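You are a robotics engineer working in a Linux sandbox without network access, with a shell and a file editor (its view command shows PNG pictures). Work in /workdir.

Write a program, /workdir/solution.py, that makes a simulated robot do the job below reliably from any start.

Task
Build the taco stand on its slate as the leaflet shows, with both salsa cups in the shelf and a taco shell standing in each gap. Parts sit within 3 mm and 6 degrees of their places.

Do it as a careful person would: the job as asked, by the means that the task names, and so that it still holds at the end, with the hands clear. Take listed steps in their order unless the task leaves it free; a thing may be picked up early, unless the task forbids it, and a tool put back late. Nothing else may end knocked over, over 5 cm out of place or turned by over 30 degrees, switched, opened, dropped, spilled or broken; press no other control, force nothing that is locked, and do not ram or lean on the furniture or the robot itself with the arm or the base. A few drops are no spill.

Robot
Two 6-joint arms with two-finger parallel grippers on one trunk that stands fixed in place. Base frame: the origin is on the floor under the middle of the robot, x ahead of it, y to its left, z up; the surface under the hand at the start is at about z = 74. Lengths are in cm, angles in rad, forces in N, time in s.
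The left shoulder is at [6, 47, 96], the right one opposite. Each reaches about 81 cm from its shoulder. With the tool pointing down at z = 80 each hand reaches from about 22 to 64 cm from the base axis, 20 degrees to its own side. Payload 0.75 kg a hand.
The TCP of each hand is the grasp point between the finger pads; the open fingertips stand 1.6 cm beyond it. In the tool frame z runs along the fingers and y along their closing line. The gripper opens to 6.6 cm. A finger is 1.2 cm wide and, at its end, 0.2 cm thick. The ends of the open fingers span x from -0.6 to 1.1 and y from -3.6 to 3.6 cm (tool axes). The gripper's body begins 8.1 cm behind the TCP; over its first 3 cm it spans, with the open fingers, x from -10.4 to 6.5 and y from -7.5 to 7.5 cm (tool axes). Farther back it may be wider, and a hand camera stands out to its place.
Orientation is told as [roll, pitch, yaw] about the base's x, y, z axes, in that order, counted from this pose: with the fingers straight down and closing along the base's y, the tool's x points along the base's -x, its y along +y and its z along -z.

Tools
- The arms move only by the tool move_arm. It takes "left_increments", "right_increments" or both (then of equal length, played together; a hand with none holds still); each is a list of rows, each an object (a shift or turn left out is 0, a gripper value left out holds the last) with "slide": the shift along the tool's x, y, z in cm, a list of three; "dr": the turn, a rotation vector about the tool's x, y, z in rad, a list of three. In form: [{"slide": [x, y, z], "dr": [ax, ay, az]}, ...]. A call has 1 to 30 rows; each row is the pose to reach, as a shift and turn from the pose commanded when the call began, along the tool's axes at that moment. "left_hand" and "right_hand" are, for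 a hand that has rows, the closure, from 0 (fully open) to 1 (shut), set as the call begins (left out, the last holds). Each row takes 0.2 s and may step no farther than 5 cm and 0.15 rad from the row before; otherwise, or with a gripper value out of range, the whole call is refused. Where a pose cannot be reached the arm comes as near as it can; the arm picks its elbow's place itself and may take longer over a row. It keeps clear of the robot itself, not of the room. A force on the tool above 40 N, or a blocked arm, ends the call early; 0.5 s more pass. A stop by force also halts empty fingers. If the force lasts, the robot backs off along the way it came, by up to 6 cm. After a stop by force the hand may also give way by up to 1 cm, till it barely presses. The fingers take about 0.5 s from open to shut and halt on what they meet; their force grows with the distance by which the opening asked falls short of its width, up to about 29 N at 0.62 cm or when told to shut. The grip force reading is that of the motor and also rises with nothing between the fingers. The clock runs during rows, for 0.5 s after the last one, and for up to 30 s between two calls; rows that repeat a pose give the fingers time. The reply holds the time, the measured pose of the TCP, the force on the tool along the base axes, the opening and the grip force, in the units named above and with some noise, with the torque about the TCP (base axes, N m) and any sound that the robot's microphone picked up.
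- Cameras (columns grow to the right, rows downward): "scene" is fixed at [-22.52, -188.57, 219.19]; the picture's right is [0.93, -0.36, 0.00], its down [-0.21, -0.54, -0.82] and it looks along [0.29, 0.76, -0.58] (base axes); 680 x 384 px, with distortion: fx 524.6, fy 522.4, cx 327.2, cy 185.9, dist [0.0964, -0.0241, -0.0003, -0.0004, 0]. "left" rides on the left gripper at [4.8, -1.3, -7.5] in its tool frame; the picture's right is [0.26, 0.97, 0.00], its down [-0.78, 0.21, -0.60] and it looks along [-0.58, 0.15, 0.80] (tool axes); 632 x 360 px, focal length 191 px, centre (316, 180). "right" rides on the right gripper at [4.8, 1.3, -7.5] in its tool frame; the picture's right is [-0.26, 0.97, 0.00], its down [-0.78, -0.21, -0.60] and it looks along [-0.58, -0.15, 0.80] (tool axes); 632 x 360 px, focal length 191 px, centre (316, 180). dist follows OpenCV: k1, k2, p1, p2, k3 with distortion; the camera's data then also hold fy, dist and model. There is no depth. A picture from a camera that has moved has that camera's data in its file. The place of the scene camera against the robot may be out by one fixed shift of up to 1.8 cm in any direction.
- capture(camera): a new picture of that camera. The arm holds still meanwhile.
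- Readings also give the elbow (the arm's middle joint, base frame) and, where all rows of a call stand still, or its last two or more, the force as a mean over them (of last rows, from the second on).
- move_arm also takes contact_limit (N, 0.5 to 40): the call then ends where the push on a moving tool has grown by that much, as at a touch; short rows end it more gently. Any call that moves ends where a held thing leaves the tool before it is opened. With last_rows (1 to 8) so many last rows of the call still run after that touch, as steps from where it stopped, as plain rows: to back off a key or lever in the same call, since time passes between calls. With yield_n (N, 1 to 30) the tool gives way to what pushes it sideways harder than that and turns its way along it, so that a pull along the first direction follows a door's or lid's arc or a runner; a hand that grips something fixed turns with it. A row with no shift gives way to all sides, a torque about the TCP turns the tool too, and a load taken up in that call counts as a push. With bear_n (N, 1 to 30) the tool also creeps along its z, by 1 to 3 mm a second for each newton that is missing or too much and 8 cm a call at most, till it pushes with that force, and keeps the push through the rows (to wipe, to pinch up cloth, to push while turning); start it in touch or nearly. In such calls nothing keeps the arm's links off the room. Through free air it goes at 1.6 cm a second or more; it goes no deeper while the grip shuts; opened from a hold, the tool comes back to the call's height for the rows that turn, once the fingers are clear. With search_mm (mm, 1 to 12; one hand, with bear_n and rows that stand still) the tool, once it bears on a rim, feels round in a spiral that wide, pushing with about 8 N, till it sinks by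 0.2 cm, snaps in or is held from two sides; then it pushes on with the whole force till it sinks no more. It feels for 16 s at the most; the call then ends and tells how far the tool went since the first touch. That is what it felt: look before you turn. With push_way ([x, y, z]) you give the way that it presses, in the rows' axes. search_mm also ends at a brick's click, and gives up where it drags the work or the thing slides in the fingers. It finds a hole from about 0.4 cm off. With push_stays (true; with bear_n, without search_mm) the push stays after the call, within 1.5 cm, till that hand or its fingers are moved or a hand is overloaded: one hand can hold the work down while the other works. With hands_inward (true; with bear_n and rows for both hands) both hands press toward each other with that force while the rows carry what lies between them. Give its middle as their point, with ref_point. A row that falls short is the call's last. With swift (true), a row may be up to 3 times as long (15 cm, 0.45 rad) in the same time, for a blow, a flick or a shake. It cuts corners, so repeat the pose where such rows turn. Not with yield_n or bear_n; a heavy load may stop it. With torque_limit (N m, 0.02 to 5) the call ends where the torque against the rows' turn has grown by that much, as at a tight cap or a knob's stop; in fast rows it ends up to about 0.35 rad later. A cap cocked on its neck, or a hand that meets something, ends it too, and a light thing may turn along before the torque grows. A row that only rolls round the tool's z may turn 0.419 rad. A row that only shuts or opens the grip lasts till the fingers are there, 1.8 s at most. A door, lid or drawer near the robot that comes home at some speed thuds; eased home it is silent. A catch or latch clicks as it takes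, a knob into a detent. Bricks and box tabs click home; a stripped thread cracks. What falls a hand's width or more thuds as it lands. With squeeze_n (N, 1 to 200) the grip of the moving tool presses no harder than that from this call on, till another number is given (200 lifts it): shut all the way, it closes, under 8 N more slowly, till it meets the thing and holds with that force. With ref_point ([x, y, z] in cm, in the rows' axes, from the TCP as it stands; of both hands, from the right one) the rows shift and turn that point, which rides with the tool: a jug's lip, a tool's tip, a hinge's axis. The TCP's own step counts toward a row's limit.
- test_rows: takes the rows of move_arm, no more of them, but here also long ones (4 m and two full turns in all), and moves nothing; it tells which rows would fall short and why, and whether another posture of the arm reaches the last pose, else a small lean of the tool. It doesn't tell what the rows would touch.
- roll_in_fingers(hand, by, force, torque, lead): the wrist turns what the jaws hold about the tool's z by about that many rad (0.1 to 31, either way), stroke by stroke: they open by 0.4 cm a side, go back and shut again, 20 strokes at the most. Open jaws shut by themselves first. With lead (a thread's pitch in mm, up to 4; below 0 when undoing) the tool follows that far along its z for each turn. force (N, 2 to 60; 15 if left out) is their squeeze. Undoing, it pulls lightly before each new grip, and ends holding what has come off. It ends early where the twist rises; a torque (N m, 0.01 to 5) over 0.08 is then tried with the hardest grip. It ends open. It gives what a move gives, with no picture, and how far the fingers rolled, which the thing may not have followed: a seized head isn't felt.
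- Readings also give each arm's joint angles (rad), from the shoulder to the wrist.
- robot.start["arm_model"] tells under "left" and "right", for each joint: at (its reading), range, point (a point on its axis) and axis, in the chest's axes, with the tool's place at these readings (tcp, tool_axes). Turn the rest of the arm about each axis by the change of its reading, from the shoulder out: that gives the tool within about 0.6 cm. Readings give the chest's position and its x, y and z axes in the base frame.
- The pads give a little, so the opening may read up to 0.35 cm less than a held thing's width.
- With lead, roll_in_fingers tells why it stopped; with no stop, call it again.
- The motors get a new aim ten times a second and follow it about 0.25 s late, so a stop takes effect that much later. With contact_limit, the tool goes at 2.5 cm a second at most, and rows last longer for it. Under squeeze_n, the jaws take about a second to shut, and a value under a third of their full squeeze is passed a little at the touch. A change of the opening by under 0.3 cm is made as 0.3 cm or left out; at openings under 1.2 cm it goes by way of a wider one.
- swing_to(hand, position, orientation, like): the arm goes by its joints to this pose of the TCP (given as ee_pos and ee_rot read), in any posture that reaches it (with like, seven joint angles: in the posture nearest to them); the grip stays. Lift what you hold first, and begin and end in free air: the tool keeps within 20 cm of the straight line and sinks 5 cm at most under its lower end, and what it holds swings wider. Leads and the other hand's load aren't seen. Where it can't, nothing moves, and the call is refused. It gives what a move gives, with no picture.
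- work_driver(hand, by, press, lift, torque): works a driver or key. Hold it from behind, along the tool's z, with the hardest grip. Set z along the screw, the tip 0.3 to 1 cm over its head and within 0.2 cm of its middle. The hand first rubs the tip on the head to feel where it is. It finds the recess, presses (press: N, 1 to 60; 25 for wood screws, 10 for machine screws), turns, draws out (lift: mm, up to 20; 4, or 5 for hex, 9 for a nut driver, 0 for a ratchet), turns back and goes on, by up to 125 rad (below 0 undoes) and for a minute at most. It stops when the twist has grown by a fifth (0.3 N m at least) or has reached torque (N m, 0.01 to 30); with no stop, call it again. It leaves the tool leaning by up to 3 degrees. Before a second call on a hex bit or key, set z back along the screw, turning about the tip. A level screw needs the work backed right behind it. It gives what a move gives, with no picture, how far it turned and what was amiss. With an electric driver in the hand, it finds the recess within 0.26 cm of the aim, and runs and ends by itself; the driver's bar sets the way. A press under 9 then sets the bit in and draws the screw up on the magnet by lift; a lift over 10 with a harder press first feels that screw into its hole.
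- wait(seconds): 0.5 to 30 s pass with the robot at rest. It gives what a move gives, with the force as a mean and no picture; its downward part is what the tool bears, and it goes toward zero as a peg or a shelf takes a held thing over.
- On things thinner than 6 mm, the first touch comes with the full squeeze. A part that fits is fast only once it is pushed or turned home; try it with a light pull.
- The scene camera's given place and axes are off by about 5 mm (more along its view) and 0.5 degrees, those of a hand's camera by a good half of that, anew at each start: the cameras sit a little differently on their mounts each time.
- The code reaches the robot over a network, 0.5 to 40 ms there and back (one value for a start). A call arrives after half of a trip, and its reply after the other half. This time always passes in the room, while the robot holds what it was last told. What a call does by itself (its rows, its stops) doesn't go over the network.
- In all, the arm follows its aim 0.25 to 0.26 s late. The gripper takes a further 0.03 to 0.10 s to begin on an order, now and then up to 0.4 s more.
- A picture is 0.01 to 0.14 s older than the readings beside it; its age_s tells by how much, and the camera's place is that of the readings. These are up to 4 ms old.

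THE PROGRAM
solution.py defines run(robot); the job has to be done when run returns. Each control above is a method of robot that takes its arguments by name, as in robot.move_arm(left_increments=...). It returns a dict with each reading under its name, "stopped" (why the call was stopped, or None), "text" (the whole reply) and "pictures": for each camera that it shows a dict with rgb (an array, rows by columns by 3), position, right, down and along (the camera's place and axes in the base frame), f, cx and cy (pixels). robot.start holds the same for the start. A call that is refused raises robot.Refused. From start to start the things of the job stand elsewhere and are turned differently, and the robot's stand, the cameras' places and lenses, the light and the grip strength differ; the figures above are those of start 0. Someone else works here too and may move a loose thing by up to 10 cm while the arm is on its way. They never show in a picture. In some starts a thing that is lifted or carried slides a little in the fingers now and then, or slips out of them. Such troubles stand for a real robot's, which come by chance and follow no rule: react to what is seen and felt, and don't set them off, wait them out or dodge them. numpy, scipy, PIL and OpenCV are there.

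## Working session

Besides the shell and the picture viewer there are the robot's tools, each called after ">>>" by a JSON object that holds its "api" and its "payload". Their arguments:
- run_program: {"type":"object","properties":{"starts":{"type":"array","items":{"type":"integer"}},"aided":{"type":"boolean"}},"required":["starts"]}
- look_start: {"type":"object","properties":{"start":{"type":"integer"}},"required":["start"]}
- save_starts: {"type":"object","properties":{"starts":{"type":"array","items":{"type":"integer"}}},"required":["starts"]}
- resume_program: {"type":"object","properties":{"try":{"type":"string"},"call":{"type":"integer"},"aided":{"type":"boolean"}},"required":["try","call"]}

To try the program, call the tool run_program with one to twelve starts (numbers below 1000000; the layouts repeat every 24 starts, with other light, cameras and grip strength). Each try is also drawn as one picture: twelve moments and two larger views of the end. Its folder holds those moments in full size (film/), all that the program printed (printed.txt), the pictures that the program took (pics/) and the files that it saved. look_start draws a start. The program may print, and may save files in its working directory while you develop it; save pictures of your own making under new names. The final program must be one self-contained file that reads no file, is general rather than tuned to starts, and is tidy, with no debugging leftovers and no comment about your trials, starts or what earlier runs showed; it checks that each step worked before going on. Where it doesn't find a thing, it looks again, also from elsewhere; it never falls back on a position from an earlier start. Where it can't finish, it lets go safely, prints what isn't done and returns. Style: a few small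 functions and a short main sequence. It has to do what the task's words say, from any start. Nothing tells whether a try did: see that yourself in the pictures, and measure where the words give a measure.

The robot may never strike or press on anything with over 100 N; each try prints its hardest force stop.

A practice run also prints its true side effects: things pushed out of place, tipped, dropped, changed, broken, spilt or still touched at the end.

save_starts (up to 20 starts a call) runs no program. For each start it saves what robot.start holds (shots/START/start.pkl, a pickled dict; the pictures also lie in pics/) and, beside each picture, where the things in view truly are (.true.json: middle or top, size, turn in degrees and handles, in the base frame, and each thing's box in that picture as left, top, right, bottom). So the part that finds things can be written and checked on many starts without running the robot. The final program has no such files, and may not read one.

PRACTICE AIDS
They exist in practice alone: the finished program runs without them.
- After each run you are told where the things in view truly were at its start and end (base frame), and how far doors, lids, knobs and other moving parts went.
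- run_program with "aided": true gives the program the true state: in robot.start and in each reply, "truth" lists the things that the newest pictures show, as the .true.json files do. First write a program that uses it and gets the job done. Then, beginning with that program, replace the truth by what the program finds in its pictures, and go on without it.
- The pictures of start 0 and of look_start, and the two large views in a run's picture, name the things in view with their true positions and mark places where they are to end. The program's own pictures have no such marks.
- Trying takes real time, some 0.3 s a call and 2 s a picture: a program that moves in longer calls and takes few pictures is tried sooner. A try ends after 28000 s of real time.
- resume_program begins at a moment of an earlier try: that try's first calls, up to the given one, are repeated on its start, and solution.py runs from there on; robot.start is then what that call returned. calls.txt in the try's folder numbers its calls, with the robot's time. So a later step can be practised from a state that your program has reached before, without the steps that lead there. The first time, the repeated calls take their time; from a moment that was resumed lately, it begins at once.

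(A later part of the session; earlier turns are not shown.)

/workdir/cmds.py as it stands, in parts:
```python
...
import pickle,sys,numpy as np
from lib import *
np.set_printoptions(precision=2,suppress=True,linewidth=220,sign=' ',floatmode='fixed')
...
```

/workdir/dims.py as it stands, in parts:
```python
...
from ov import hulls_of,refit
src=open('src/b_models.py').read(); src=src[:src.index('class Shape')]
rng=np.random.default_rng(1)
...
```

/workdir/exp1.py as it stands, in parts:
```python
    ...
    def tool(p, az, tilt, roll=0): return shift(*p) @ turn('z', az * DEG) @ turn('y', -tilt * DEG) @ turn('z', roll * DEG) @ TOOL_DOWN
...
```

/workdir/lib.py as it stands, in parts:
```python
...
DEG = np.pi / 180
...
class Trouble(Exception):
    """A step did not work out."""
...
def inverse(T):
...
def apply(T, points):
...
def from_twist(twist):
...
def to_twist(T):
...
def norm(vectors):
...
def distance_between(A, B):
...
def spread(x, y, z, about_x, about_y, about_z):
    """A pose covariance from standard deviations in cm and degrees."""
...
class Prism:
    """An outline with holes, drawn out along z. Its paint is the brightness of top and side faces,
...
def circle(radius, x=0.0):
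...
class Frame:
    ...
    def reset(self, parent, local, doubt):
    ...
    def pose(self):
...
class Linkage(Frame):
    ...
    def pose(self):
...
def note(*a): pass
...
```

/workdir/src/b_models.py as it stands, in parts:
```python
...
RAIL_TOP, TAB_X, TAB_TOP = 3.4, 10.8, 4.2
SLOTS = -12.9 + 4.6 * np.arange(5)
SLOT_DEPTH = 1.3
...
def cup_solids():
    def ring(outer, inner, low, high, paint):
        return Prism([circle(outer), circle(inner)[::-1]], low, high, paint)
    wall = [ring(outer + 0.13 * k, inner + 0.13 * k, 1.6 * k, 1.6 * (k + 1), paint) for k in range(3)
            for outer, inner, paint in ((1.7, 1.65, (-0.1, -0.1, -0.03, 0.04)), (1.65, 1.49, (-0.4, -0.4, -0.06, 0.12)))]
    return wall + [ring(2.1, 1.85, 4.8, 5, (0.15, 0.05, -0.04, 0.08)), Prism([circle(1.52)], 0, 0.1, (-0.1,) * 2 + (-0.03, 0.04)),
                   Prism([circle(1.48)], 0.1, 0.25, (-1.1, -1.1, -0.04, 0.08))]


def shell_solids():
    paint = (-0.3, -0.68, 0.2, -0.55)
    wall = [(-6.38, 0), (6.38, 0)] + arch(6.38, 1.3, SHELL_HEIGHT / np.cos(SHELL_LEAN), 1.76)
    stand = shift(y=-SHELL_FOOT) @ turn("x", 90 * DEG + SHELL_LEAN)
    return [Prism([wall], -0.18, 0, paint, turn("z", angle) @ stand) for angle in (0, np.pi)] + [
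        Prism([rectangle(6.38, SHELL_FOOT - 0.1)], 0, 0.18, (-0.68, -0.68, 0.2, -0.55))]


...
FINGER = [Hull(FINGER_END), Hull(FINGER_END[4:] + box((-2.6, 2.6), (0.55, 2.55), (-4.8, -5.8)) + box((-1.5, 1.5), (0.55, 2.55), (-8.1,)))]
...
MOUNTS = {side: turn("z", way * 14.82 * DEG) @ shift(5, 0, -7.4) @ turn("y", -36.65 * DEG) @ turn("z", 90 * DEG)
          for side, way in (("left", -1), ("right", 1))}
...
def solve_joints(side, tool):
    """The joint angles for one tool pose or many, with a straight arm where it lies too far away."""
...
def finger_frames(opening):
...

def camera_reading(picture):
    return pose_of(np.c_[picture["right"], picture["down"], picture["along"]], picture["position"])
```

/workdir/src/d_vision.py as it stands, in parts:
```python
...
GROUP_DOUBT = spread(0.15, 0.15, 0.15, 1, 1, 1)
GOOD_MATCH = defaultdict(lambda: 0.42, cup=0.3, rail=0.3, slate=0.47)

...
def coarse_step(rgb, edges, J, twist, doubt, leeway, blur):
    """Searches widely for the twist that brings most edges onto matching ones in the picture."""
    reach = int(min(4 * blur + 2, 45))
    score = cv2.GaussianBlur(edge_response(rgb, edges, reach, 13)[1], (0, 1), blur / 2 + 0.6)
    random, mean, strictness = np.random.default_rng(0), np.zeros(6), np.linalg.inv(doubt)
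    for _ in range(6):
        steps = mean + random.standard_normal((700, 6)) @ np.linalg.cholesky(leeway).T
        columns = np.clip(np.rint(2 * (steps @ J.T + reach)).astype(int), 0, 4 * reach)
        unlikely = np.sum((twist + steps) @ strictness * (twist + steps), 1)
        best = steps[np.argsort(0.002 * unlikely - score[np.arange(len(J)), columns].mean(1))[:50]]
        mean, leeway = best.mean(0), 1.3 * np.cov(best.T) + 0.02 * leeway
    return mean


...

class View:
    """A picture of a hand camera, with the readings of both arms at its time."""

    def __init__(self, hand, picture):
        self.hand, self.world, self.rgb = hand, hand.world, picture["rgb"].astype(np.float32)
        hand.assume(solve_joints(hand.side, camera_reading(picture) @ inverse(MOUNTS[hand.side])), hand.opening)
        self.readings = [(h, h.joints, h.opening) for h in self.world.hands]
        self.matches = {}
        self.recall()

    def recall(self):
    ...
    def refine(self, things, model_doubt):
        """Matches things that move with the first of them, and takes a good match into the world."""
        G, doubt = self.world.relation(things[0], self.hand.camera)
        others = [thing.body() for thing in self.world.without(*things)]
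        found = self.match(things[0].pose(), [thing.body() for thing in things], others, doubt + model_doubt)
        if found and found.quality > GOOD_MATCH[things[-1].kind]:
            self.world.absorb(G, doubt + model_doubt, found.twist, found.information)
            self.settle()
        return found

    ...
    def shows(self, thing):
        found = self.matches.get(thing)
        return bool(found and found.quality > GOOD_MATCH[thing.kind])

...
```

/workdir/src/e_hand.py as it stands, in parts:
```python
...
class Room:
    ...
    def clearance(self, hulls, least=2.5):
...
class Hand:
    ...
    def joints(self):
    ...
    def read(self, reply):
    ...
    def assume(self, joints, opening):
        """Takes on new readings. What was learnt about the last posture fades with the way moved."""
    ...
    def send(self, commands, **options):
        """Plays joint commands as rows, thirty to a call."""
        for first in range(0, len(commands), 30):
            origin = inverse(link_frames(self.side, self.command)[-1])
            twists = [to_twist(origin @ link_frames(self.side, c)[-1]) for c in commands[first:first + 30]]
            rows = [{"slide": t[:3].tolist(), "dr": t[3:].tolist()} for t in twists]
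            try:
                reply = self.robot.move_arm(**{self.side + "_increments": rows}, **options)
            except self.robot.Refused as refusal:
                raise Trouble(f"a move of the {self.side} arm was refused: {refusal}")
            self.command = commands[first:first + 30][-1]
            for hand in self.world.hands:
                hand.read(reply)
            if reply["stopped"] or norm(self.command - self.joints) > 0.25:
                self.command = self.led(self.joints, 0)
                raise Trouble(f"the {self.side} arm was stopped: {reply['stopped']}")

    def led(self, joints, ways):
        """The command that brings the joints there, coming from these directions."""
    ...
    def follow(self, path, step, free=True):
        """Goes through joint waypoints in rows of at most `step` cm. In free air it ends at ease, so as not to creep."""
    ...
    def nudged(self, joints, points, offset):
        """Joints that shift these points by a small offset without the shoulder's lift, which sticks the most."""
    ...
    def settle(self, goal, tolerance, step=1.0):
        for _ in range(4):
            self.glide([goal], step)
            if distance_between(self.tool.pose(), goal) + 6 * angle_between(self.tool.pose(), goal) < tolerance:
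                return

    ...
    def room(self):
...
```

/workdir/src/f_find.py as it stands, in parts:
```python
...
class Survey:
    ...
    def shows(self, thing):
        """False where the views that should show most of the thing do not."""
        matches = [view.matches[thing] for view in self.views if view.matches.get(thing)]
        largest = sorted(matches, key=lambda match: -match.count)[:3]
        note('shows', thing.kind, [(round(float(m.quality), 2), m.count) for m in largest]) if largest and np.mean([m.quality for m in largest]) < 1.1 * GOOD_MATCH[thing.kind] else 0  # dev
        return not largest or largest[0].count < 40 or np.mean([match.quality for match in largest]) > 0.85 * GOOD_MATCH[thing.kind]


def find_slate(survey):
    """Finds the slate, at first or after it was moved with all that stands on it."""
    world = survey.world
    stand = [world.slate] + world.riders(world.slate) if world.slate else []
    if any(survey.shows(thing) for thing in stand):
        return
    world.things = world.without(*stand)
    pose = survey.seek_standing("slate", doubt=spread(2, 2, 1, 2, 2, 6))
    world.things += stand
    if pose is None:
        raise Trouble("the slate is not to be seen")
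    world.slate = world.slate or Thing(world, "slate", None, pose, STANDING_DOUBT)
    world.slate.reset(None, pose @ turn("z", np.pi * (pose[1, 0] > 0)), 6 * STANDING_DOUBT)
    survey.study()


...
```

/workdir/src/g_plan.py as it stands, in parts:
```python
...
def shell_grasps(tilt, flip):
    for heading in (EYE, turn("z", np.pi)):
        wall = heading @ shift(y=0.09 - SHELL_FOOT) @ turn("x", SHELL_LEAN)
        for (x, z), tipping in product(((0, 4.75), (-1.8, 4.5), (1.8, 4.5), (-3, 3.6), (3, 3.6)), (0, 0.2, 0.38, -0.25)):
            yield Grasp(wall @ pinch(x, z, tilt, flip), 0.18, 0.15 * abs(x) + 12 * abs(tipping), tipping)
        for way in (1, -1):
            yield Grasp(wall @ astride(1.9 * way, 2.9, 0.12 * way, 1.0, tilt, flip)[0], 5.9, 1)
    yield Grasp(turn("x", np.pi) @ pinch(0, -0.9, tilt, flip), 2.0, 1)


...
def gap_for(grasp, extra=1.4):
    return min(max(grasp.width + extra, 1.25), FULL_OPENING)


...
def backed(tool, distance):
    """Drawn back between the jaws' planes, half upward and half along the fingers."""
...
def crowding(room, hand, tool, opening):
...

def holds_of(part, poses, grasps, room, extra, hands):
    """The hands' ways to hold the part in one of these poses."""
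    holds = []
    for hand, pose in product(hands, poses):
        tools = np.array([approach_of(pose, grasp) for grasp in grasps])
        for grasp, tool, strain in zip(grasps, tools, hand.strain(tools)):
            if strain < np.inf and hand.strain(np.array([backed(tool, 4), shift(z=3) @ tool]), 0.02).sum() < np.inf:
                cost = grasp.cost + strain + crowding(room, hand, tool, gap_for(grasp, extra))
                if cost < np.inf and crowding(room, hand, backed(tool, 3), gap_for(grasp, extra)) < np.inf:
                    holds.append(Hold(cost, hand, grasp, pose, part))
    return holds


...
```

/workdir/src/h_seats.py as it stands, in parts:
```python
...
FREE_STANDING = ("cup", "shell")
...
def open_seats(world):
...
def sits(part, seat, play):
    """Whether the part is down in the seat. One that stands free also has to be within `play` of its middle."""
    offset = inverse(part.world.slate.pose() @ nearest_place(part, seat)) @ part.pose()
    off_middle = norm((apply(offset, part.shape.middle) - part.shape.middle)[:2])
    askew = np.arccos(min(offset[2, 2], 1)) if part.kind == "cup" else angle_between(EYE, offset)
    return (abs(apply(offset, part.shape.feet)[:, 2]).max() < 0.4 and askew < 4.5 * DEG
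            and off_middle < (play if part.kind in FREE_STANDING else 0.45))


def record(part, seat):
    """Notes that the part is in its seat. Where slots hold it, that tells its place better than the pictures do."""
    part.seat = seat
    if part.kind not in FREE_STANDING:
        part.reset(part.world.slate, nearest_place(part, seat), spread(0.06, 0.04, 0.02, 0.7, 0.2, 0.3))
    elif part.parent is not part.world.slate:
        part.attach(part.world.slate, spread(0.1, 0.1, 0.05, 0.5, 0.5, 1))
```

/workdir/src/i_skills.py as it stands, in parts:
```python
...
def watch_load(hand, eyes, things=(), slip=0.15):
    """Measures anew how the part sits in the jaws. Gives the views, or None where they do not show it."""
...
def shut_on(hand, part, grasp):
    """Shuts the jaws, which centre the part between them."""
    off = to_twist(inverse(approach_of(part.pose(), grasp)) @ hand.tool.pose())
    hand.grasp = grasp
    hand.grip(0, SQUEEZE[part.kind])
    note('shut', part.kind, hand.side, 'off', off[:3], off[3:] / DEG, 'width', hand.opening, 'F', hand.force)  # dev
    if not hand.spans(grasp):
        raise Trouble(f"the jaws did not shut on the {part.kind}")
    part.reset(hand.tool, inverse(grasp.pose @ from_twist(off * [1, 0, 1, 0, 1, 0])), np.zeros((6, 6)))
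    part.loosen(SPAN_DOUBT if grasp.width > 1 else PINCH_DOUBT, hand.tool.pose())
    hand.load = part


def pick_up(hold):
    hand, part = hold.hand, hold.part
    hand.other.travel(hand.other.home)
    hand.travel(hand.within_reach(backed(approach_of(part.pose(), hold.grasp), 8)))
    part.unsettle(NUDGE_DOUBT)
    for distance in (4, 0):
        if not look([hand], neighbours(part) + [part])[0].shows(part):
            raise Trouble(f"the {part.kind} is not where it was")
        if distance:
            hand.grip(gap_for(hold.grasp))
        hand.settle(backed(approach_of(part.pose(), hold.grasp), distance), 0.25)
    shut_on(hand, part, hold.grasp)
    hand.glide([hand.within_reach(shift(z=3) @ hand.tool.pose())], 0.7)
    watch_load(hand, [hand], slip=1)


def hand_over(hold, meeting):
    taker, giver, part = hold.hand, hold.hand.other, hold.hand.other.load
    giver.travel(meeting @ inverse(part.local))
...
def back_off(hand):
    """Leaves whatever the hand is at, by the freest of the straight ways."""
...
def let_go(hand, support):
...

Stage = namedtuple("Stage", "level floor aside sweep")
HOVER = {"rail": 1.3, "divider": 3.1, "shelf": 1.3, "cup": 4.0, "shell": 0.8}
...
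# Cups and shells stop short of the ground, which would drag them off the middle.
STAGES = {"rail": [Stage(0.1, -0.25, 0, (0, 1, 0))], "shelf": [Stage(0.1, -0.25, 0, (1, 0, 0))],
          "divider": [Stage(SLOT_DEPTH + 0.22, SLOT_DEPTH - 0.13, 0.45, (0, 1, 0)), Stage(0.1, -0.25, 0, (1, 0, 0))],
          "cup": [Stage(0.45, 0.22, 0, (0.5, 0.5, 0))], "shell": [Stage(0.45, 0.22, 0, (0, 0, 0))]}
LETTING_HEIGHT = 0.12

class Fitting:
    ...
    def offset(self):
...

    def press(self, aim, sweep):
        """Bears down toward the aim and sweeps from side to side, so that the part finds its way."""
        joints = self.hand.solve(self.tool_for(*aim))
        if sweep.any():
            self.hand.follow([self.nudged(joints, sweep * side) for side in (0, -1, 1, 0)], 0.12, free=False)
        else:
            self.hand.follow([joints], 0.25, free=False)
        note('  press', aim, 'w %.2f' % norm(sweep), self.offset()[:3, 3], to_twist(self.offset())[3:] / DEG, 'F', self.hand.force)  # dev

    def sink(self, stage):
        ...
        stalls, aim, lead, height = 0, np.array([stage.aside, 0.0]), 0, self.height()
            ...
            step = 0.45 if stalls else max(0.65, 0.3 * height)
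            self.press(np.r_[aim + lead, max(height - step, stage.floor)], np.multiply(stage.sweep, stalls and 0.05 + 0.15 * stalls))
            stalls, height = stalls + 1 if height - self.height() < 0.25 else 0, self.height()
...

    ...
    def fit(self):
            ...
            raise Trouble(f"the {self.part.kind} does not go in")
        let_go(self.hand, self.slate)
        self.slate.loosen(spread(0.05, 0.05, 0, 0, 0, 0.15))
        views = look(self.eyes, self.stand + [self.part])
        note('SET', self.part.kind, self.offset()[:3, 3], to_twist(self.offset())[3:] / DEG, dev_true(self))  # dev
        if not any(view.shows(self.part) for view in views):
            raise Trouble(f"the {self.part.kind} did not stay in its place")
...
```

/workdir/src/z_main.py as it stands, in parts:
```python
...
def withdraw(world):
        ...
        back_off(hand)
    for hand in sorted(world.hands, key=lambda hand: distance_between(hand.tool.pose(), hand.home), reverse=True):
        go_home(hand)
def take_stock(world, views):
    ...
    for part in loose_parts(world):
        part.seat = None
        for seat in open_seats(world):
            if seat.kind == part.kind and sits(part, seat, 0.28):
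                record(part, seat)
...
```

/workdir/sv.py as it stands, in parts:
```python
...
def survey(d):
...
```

```bash
cd /workdir && cp -r src tmp/src_v2 && python - <<'EOF'
import re
def sub(f,a,b,n=1):
    s=open('src/'+f).read(); assert s.count(a)>=1,(f,a); assert n!=1 or s.count(a)==1,(f,a,s.count(a)); open('src/'+f,'w').write(s.replace(a,b))
# models
sub('b_models.py','SLOTS = -12.9','SLOTS = -12.8')
s=open('src/b_models.py').read(); a=s.index('    wall = [ring(outer + 0.13'); b=s.index('def shell_solids')
s=s[:a]+'''    white, shaded, solids = (-0.05, -0.05, -0.03, 0.04), (-0.02, -0.02, -0.06, 0.12), []
    for low in 1.212 * np.arange(4):
        radius = 1.705 + 0.09 * low
        solids += [ring(radius, radius - 0.06, low, low + 1.212, white),
                   ring(radius - 0.06, radius - 0.25 if low else 1.385, low, low + 1.212, shaded)]
    return solids + [ring(2.14, 1.92, 4.848, 5.09, (0.1, 0, -0.04, 0.08)), Prism([circle(1.385)], 0, 0.1, white),
                     Prism([circle(1.375)], 0.1, 0.25, (-1.3, -1.3, -0.04, 0.08))]


'''+s[b:]
a=s.index('\n\ndef camera_reading'); s=s[:a]
open('src/b_models.py','w').write(s)
# vision
sub('d_vision.py','GOOD_MATCH = defaultdict(lambda: 0.42, cup=0.3, rail=0.3, slate=0.47)','GOOD_MATCH = defaultdict(lambda: 0.42, cup=0.36, rail=0.3, slate=0.47)\nWEAK_MATCH = 0.3')
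sub('d_vision.py','''        hand.assume(solve_joints(hand.side, camera_reading(picture) @ inverse(MOUNTS[hand.side])), hand.opening)
''','')
sub('d_vision.py','''        self.matches = {}
        self.recall()''','''        self.matches = {}
        self.settle()''')
sub('d_vision.py','''class View:
''','''def convinces(found, kind):
    """A weak match will do where it finds the thing about where it was expected."""
    return bool(found and found.quality > (WEAK_MATCH if norm(found.twist[:3]) < 0.7 else GOOD_MATCH[kind]))


class View:
''')
sub('d_vision.py','if found and found.quality > GOOD_MATCH[things[-1].kind]:','if convinces(found, things[-1].kind):')
sub('d_vision.py','''        found = self.matches.get(thing)
        return bool(found and found.quality > GOOD_MATCH[thing.kind])''','''        return convinces(self.matches.get(thing), thing.kind)''')
# hand
sub('e_hand.py','''            if reply["stopped"] or norm(self.command - self.joints) > 0.25:
                self.command = self.led(self.joints, 0)
                raise Trouble(f"the {self.side} arm was stopped: {reply['stopped']}")''','''            if reply["stopped"]:
                self.command = self.joints.copy()
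                raise Trouble(f"the {self.side} arm was stopped: {reply['stopped']}")
            if norm(self.command - self.joints) > 0.25:
                raise Trouble(f"the {self.side} arm does not follow")''')
# find
sub('f_find.py','> 0.85 * GOOD_MATCH[thing.kind]','> 0.78 * GOOD_MATCH[thing.kind]')
sub('f_find.py','if any(survey.shows(thing) for thing in stand):','if stand and np.mean([survey.shows(thing) for thing in stand]) > 0.7:')
sub('f_find.py','np.mean([m.quality for m in largest]) < 1.1 *','np.mean([m.quality for m in largest]) < 0.9 *')
# plan
sub('g_plan.py','(0, 0.2, 0.38, -0.25)','(0, 0.2, 0.38, 0.55, 0.7, -0.25)')
sub('g_plan.py','max(grasp.width + extra, 1.25)','max(grasp.width + extra + 1.5 * abs(grasp.tipping), 1.25)')
sub('g_plan.py','''                if cost < np.inf and crowding(room, hand, backed(tool, 3), gap_for(grasp, extra)) < np.inf:
                    holds''','''                if (cost < np.inf and crowding(room, hand, backed(tool, 3), gap_for(grasp, extra)) < np.inf
                        and shuts_freely(room, tool, grasp.width, gap_for(grasp, extra))):
                    holds''')
sub('g_plan.py','''def holds_of(''','''def shuts_freely(room, tool, width, opening):
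    """Whether nothing else gets between the jaws."""
    tips = [(FINGER[0], tool @ frame) for gap in (width, (width + opening) / 2) for frame in finger_frames(gap)]
    return room.clearance(tips, 0.1) > 0.04


def holds_of(''')
# seats
sub('h_seats.py','''    return (abs(apply(offset, part.shape.feet)[:, 2]).max() < 0.4 and askew < 4.5 * DEG
            and off_middle < (play if part.kind in FREE_STANDING else 0.45))''','''    highest, play = (0.55, play) if part.kind in FREE_STANDING else (0.4, 0.45)
    return abs(apply(offset, part.shape.feet)[:, 2]).max() < highest and askew < 4.5 * DEG and off_middle < play''')
sub('h_seats.py','spread(0.06, 0.04, 0.02, 0.7, 0.2, 0.3))','spread(0.08, 0.06, 0.02, 0.7, 0.2, 0.3))')
# skills
sub('i_skills.py','    hand.grasp = grasp\n','    hand.grasp = grasp._replace(tipping=0)\n')
sub('i_skills.py','''    watch_load(hand, [hand], slip=1)


def hand_over''','''    watch_load(hand, [hand], slip=1)
    back_off(hand)


def hand_over''')
sub('i_skills.py','''STAGES = {"rail": [Stage(0.1, -0.25, 0, (0, 1, 0))], "shelf": [Stage(0.1, -0.25, 0, (1, 0, 0))],
          "divider": [Stage(SLOT_DEPTH + 0.22, SLOT_DEPTH - 0.13, 0.45, (0, 1, 0)), Stage(0.1, -0.25, 0, (1, 0, 0))],
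          "cup": [Stage(0.45, 0.22, 0, (0.5, 0.5, 0))], "shell": [Stage(0.45, 0.22, 0, (0, 0, 0))]}
LETTING_HEIGHT = 0.12''','''ALONG, ACROSS = np.eye(3)[:2]
STAGES = {"rail": [Stage(0.1, -0.25, 0, [ACROSS, ALONG])], "shelf": [Stage(0.1, -0.25, 0, [ALONG, 0.6 * ACROSS])],
          "divider": [Stage(SLOT_DEPTH + 0.22, SLOT_DEPTH - 0.13, 0.45, [ACROSS]), Stage(0.1, -0.25, 0, [ALONG])],
          "cup": [Stage(0.55, 0.3, 0, [0.5 * ALONG, 0.5 * ACROSS])], "shell": [Stage(0.55, 0.3, 0, [])]}
LETTING_HEIGHT = 0.22''')
sub('i_skills.py','"level floor aside sweep"','"level floor aside sweeps"')
sub('i_skills.py','''    def press(self, aim, sweep):''','''    def press(self, aim, sweeps):''')
sub('i_skills.py','''        if sweep.any():
            self.hand.follow([self.nudged(joints, sweep * side) for side in (0, -1, 1, 0)], 0.12, free=False)
        else:
            self.hand.follow([joints], 0.25, free=False)
        note('  press', aim, 'w %.2f' % norm(sweep),''','''        path = [joints] + [self.nudged(joints, sweep * side) for sweep in sweeps for side in (-1, 1, 0)]
        self.hand.follow(path, 0.12 if sweeps else 0.25, free=False)
        note('  press', aim, 'w %.2f' % (norm(sweeps[0]) if sweeps else 0),''')
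sub('i_skills.py','''            self.press(np.r_[aim + lead, max(height - step, stage.floor)], np.multiply(stage.sweep, stalls and 0.05 + 0.15 * stalls))''','''            sweeps = [(0.05 + 0.15 * stalls) * sweep for sweep in stage.sweeps if stalls]
            self.press(np.r_[aim + lead, max(height - step, stage.floor)], sweeps)''')
sub('i_skills.py','''        for _ in range(4):
            error = [0, 0, LETTING_HEIGHT] - self.offset()[:3, 3]
            if norm(error * [1, 1, 0.5]) < 0.045 or norm(error) > 0.8:
                return''','''        for _ in range(6):
            error = [0, 0, LETTING_HEIGHT] - self.offset()[:3, 3]
            error[2] *= abs(error[2]) > 0.1
            if norm(error) < 0.05 or norm(error) > 0.8:
                return''')
sub('i_skills.py','''        let_go(self.hand, self.slate)
''','''        let_go(self.hand, self.slate)
        if self.part.kind in FREE_STANDING:
            landed = self.local @ from_twist(to_twist(self.offset()) * [1, 1, 0, 0, 0, 1])
            self.part.reset(self.slate, landed, spread(0.15, 0.15, 0.03, 0.5, 0.5, 1))
''')
# main
sub('z_main.py','''    for hand in sorted(world.hands, key=lambda hand: distance_between(hand.tool.pose(), hand.home), reverse=True):''','''    for hand in sorted(world.hands, key=lambda hand: (hand.load is not None, -distance_between(hand.tool.pose(), hand.home))):''')
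sub('z_main.py','''        part.seat = None
        for seat in open_seats(world):
            if seat.kind == part.kind and sits(part, seat, 0.28):''','''        play, part.seat = 0.38 if part.seat else 0.28, None
        for seat in open_seats(world):
            if seat.kind == part.kind and sits(part, seat, play):''')
EOF
sed -i 's/^from lib import \*/from lib import *\ndef camera_reading(p): return pose_of(np.c_[p["right"], p["down"], p["along"]], p["position"])/' cmds.py
./dev.sh && cat t9.py && export OMP_NUM_THREADS=1 && time python rp.py runs/014_start66 runs/014_start73 2>&1 | cut -c1-150 | tail -30
```

```text
# offline planning on true layouts
from sv import *
import time,sys
def scene(n):
    r=type('R',(),{})(); r.start=pickle.load(open(f'shots/{n}/start.pkl','rb')); w=World(); H=[Hand(r,w,s) for s in('left','right')]
    for h in H: h.assume(h.solve(h.home),6.6)
    TT=true_things(tr.truth(n)); Z=np.zeros((6,6)); T=[T for k,T in TT if k=='slate'][0]
    slate=w.slate=Thing(w,'slate',None,T@turn('z',np.pi*(T[1,0]>0)),Z)
    for rack,(kind,places) in STOCK.items():
        Ts=[T for k,T in TT if k==kind]; C=Ts[0].copy(); C[:3,3]=np.mean([T[:3,3] for T in Ts],0); C[2,3]=74
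        r=Thing(w,rack,None,C,Z)
        for p in places: Thing(w,kind,r,p,Z)
    for k,T in TT:
        if k in('cup','shell'): Thing(w,k,None,T,Z)
    return w,H,slate
def desc(h):
    T=(EYE if h.pose is None else h.pose)@h.grasp.pose; return '%s%.0f%s%s'%(h.hand.side[0],np.degrees(np.arccos(-T[2,2])),'/%.1f'%h.cost if h.cost>2 else '','t%.2f'%h.grasp.tipping if h.grasp.tipping else '')
if __name__=='__main__':
  for n in eval(sys.argv[1]):
    w,H,slate=scene(n); t0=time.time(); out=[]
    for kind,local in SEATS:
        seat=slate.pose()@local; loose=[t for t in w.all(kind) if t.parent is not slate]
        if not loose: out.append('MISSING'); continue
        try:
            R=plan(loose,seat,lambda h:h); a=R[0][0]; out.append(kind[:1]+':'+''.join(('>' if m is not None else '=' if k else '')+desc(h) for k,(h,m) in enumerate(R)))
            a.part.reset(slate,local,np.zeros((6,6)))
        except Trouble as e: out.append(kind+' FAIL'); loose[0].reset(slate,local,np.zeros((6,6)))
    print(n,'%.0fs'%(time.time()-t0),' '.join(out),flush=True)
runs/014_start66 [] [(np.float64(0.7), 'shell'), (np.float64(0.5), 'shell')] leaflet [74.45 -7.22 87.11] t 9
runs/014_start73 [] [(np.float64(1.5), 'shell'), (np.float64(1.2), 'shell')] leaflet [83.38 18.7  87.11] t 9
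real	0m19.704s
user	0m19.407s
sys	0m0.272s
```

```bash
cd /workdir && export OMP_NUM_THREADS=1 && (python t9.py "range(0,24,2)" > tmp/a.txt & python t9.py "range(1,24,2)" > tmp/b.txt; wait); cat tmp/a.txt tmp/b.txt | sort -n | cut -c1-220
```

```text
0 5s r:r15=r15 r:r15=r15 d:l15=l15 d:l15=l15 d:l30=l30 d:l52/2.2=l52 d:l30>r62 s:r42=r42 c:r0=r0 c:r15=r15 s:r43>l31 s:r31=r31 s:r17=r17 s:r7=r7
1 4s r:l15=l15 r:l15=l15 d:l0=l0 d:l0=l0 d:l15=l15 d:l15=l15 d:l30=l30 s:l42=l42/2.3 c:r42=r42 c:r15=r15 s:r43>l31 s:r43>l31 s:r43>l31 s:r31/6.2t0.38=r31
2 4s r:l30/2.6=l30/4.1 r:r15=r15 d:l30=l30 d:l42>r42 d:l52>r30 d:l52>r30 d:l30>r52 s:l42>r52 c:r30=r30 c:r0=r0 s:r31=r31 s:r31=r31 s:r17=r17 s:r17=r17
3 5s r:r15=r15/2.5 r:r15=r15 d:l15=l15 d:l30=l30 d:l52>r42 d:l15>r62/3.9 d:l15>r62/4.1 s:l30>r52 c:r15=r15 c:r0=r0 s:r31=r31 s:r17=r17 s:r17=r17 s:r17=r17
4 5s r:r15=r15/2.2 r:r15=r15 d:l15=l15 d:l30=l30 d:l42=l42 d:l42>r42 d:l30>r52 s:l30>r42 c:r15=r15 c:r0=r0 s:r43=r43/2.6 s:r31=r31 s:r17=r17 s:r17=r17
5 5s r:r15=r15 r:r0=r0 d:l0=l0 d:l0=l0 d:l15=l15 d:l42=l42 d:l52>r42 s:l30>r42 c:r0=r0 c:r0=r0 s:r43=r43/2.4 s:r31=r31 s:r17=r17 s:r7=r7
6 5s r:r30=r30 r:r30=r30 d:l15=l15 d:l15=l15 d:l15=l15 d:l30=l30 d:l42=l42 s:l42=l42 c:r15=r15 c:r15=r15 s:r43>l31 s:r43>l31 s:r52=r52/2.7 s:r17>l62/2.4
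7 4s r:r30=r30 r:r15=r15 d:l15=l15 d:l15=l15 d:l30=l30 d:l42>r42 d:l42>r42 s:l30>r42 c:r15=r15 c:r15=r15 s:r43=r43/2.7 s:r31=r31 s:r17=r17 s:r7=r7
8 7s r:l15=l15 r:l0=l0 d:l0=l0 d:l0=l0 d:l0=l0 d:l15=l15 d:l15=l15 s:l15/2.4=l15 c:r15=r15 c:r0=r0 s:r62>l17 s:r43>l31 s:r31=r31/3.3 s:r17=r17
9 4s r:r30=r30/2.5 r:r30=r30 d:l30=l30 d:l42=l42 d:l42=l42 d:l42>r42 d:l42>r42 s:l30>r42 c:r30=r30 c:r0=r0 s:r43>l31 s:r43=r43/2.2 s:r31=r31 s:r17=r17
10 5s r:l15=l15 r:l15=l15 d:l0=l0 d:l0=l0 d:l15=l15 d:l15=l15 d:l30=l30 s:l30>r42 c:r30=r30 c:r0=r0 s:r43>l31 s:r43=r43/3.1 s:r31=r31 s:r17=r17
11 4s r:l30=l30/2.5 r:l30=l30 d:l15=l15 d:l15=l15 d:l30=l30 d:l42=l42 d:l52>r30 s:l30>r42 c:r30=r30 c:r0=r0 s:r43>l31 s:r52=r52/3.3 s:r43=r43 s:r17=r17
12 4s r:r30=r30/2.5 r:r15=r15 d:l30=l30 d:l42=l42 d:l52>r30 d:l52>r30 d:l30>r52 s:l30>r52 c:r30=r30 c:r0=r0 s:r31=r31 s:r31=r31 s:r17=r17 s:r17=r17
13 5s r:r30=r30 r:r15=r15 d:l15=l15 d:l15=l15 d:l15=l15 d:l15>r62/4.6 d:l15>r62/4.0 s:l30>r42 c:r15=r15 c:r30=r30 s:r43>l31 s:r43>l31 s:r31=r31 s:r17=r17
14 5s r:r15=r15 r:r15=r15 d:l30=l30 d:l42=l42 d:l52>r30 d:l42>r42 d:l42>r42 s:l30>r42 c:r15=r15 c:r30=r30 s:r31=r31 s:r17=r17 s:r17=r17 s:r7=r7
15 5s r:r15=r15 r:r15=r15 d:l0=l0 d:l15=l15 d:l15=l15 d:l42=l42 d:l42>r42 s:l42>r30 c:r0=r0 c:r15=r15 s:r31=r31/2.3 s:r17=r17 s:r17=r17 s:r7=r7
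16 5s r:r15=r15 r:r0=r0 d:l15=l15 d:l30=l30 d:l52>r30 d:l52>r30 d:l52>r30 s:r30=r30 c:r0=r0 c:r0=r0 s:r17=r17 s:r7=r7 s:r7=r7 s:r17=r17
17 5s r:l30=l30 r:l15=l15 d:l0=l0 d:l15=l15 d:l30=l30 d:l42=l42 d:l42>r42 s:l15>r62 c:r30=r30 c:r0=r0 s:r52=r52/3.3 s:r31=r31 s:r17=r17 s:r17=r17
18 4s r:r30=r30 r:r15=r15 d:l30=l30 d:l30=l30 d:l42>r42 d:l52>r30 d:l52>r30 s:r30=r30 c:r15=r15 c:r0=r0 s:r43=r43/2.3 s:r31=r31 s:r17=r17 s:r17=r17
19 3s r:l42/2.7=l42/3.0 r:l42/2.2=l42/2.7 d:l30=l30 d:l52=l52 d:l52>r42 d:l52>r30 d:l30>r62 s:l42>r30 c:r42=r42 c:r15=r15 s:r43=r43 s:r31=r31 s:r31=r31 s:r17=r17
20 4s r:r30=r30 r:r15=r15 d:l15=l15 d:l15=l15 d:l30=l30 d:l52=l52 d:l52>r30 s:l30>r42 c:r15=r15 c:r0=r0 s:r43>l31 s:r31=r31 s:r31=r31 s:r17=r17
21 5s r:l15=l15 r:l0=l0 d:l0=l0 d:l0=l0 d:l15=l15 d:l15=l15 d:l30=l30 s:l42=l42 c:r15=r15 c:r0=r0 s:r43>l31 s:r43>l31 s:r31=r31 s:r17=r17
22 4s r:l30>r42/3.2 r:r30=r30/2.7 d:l30=l30 d:l30=l30 d:l30=l30 d:l52=l52 d:l52>r42 s:l30>r42 c:r30=r30 c:r15=r15 s:r43>l31 s:r31>l43 s:r43=r43/3.6 s:r31=r31
23 5s r:r15=r15 r:r0=r0 d:l52=l52 d:l52>r42 d:l15>r62/3.9 d:l15>r62/3.9 d:l15>r62/3.9 s:r30=r30 c:r0=r0 c:r15=r15 s:r31=r31 s:r17=r17 s:r7=r7 s:r7=r7
```

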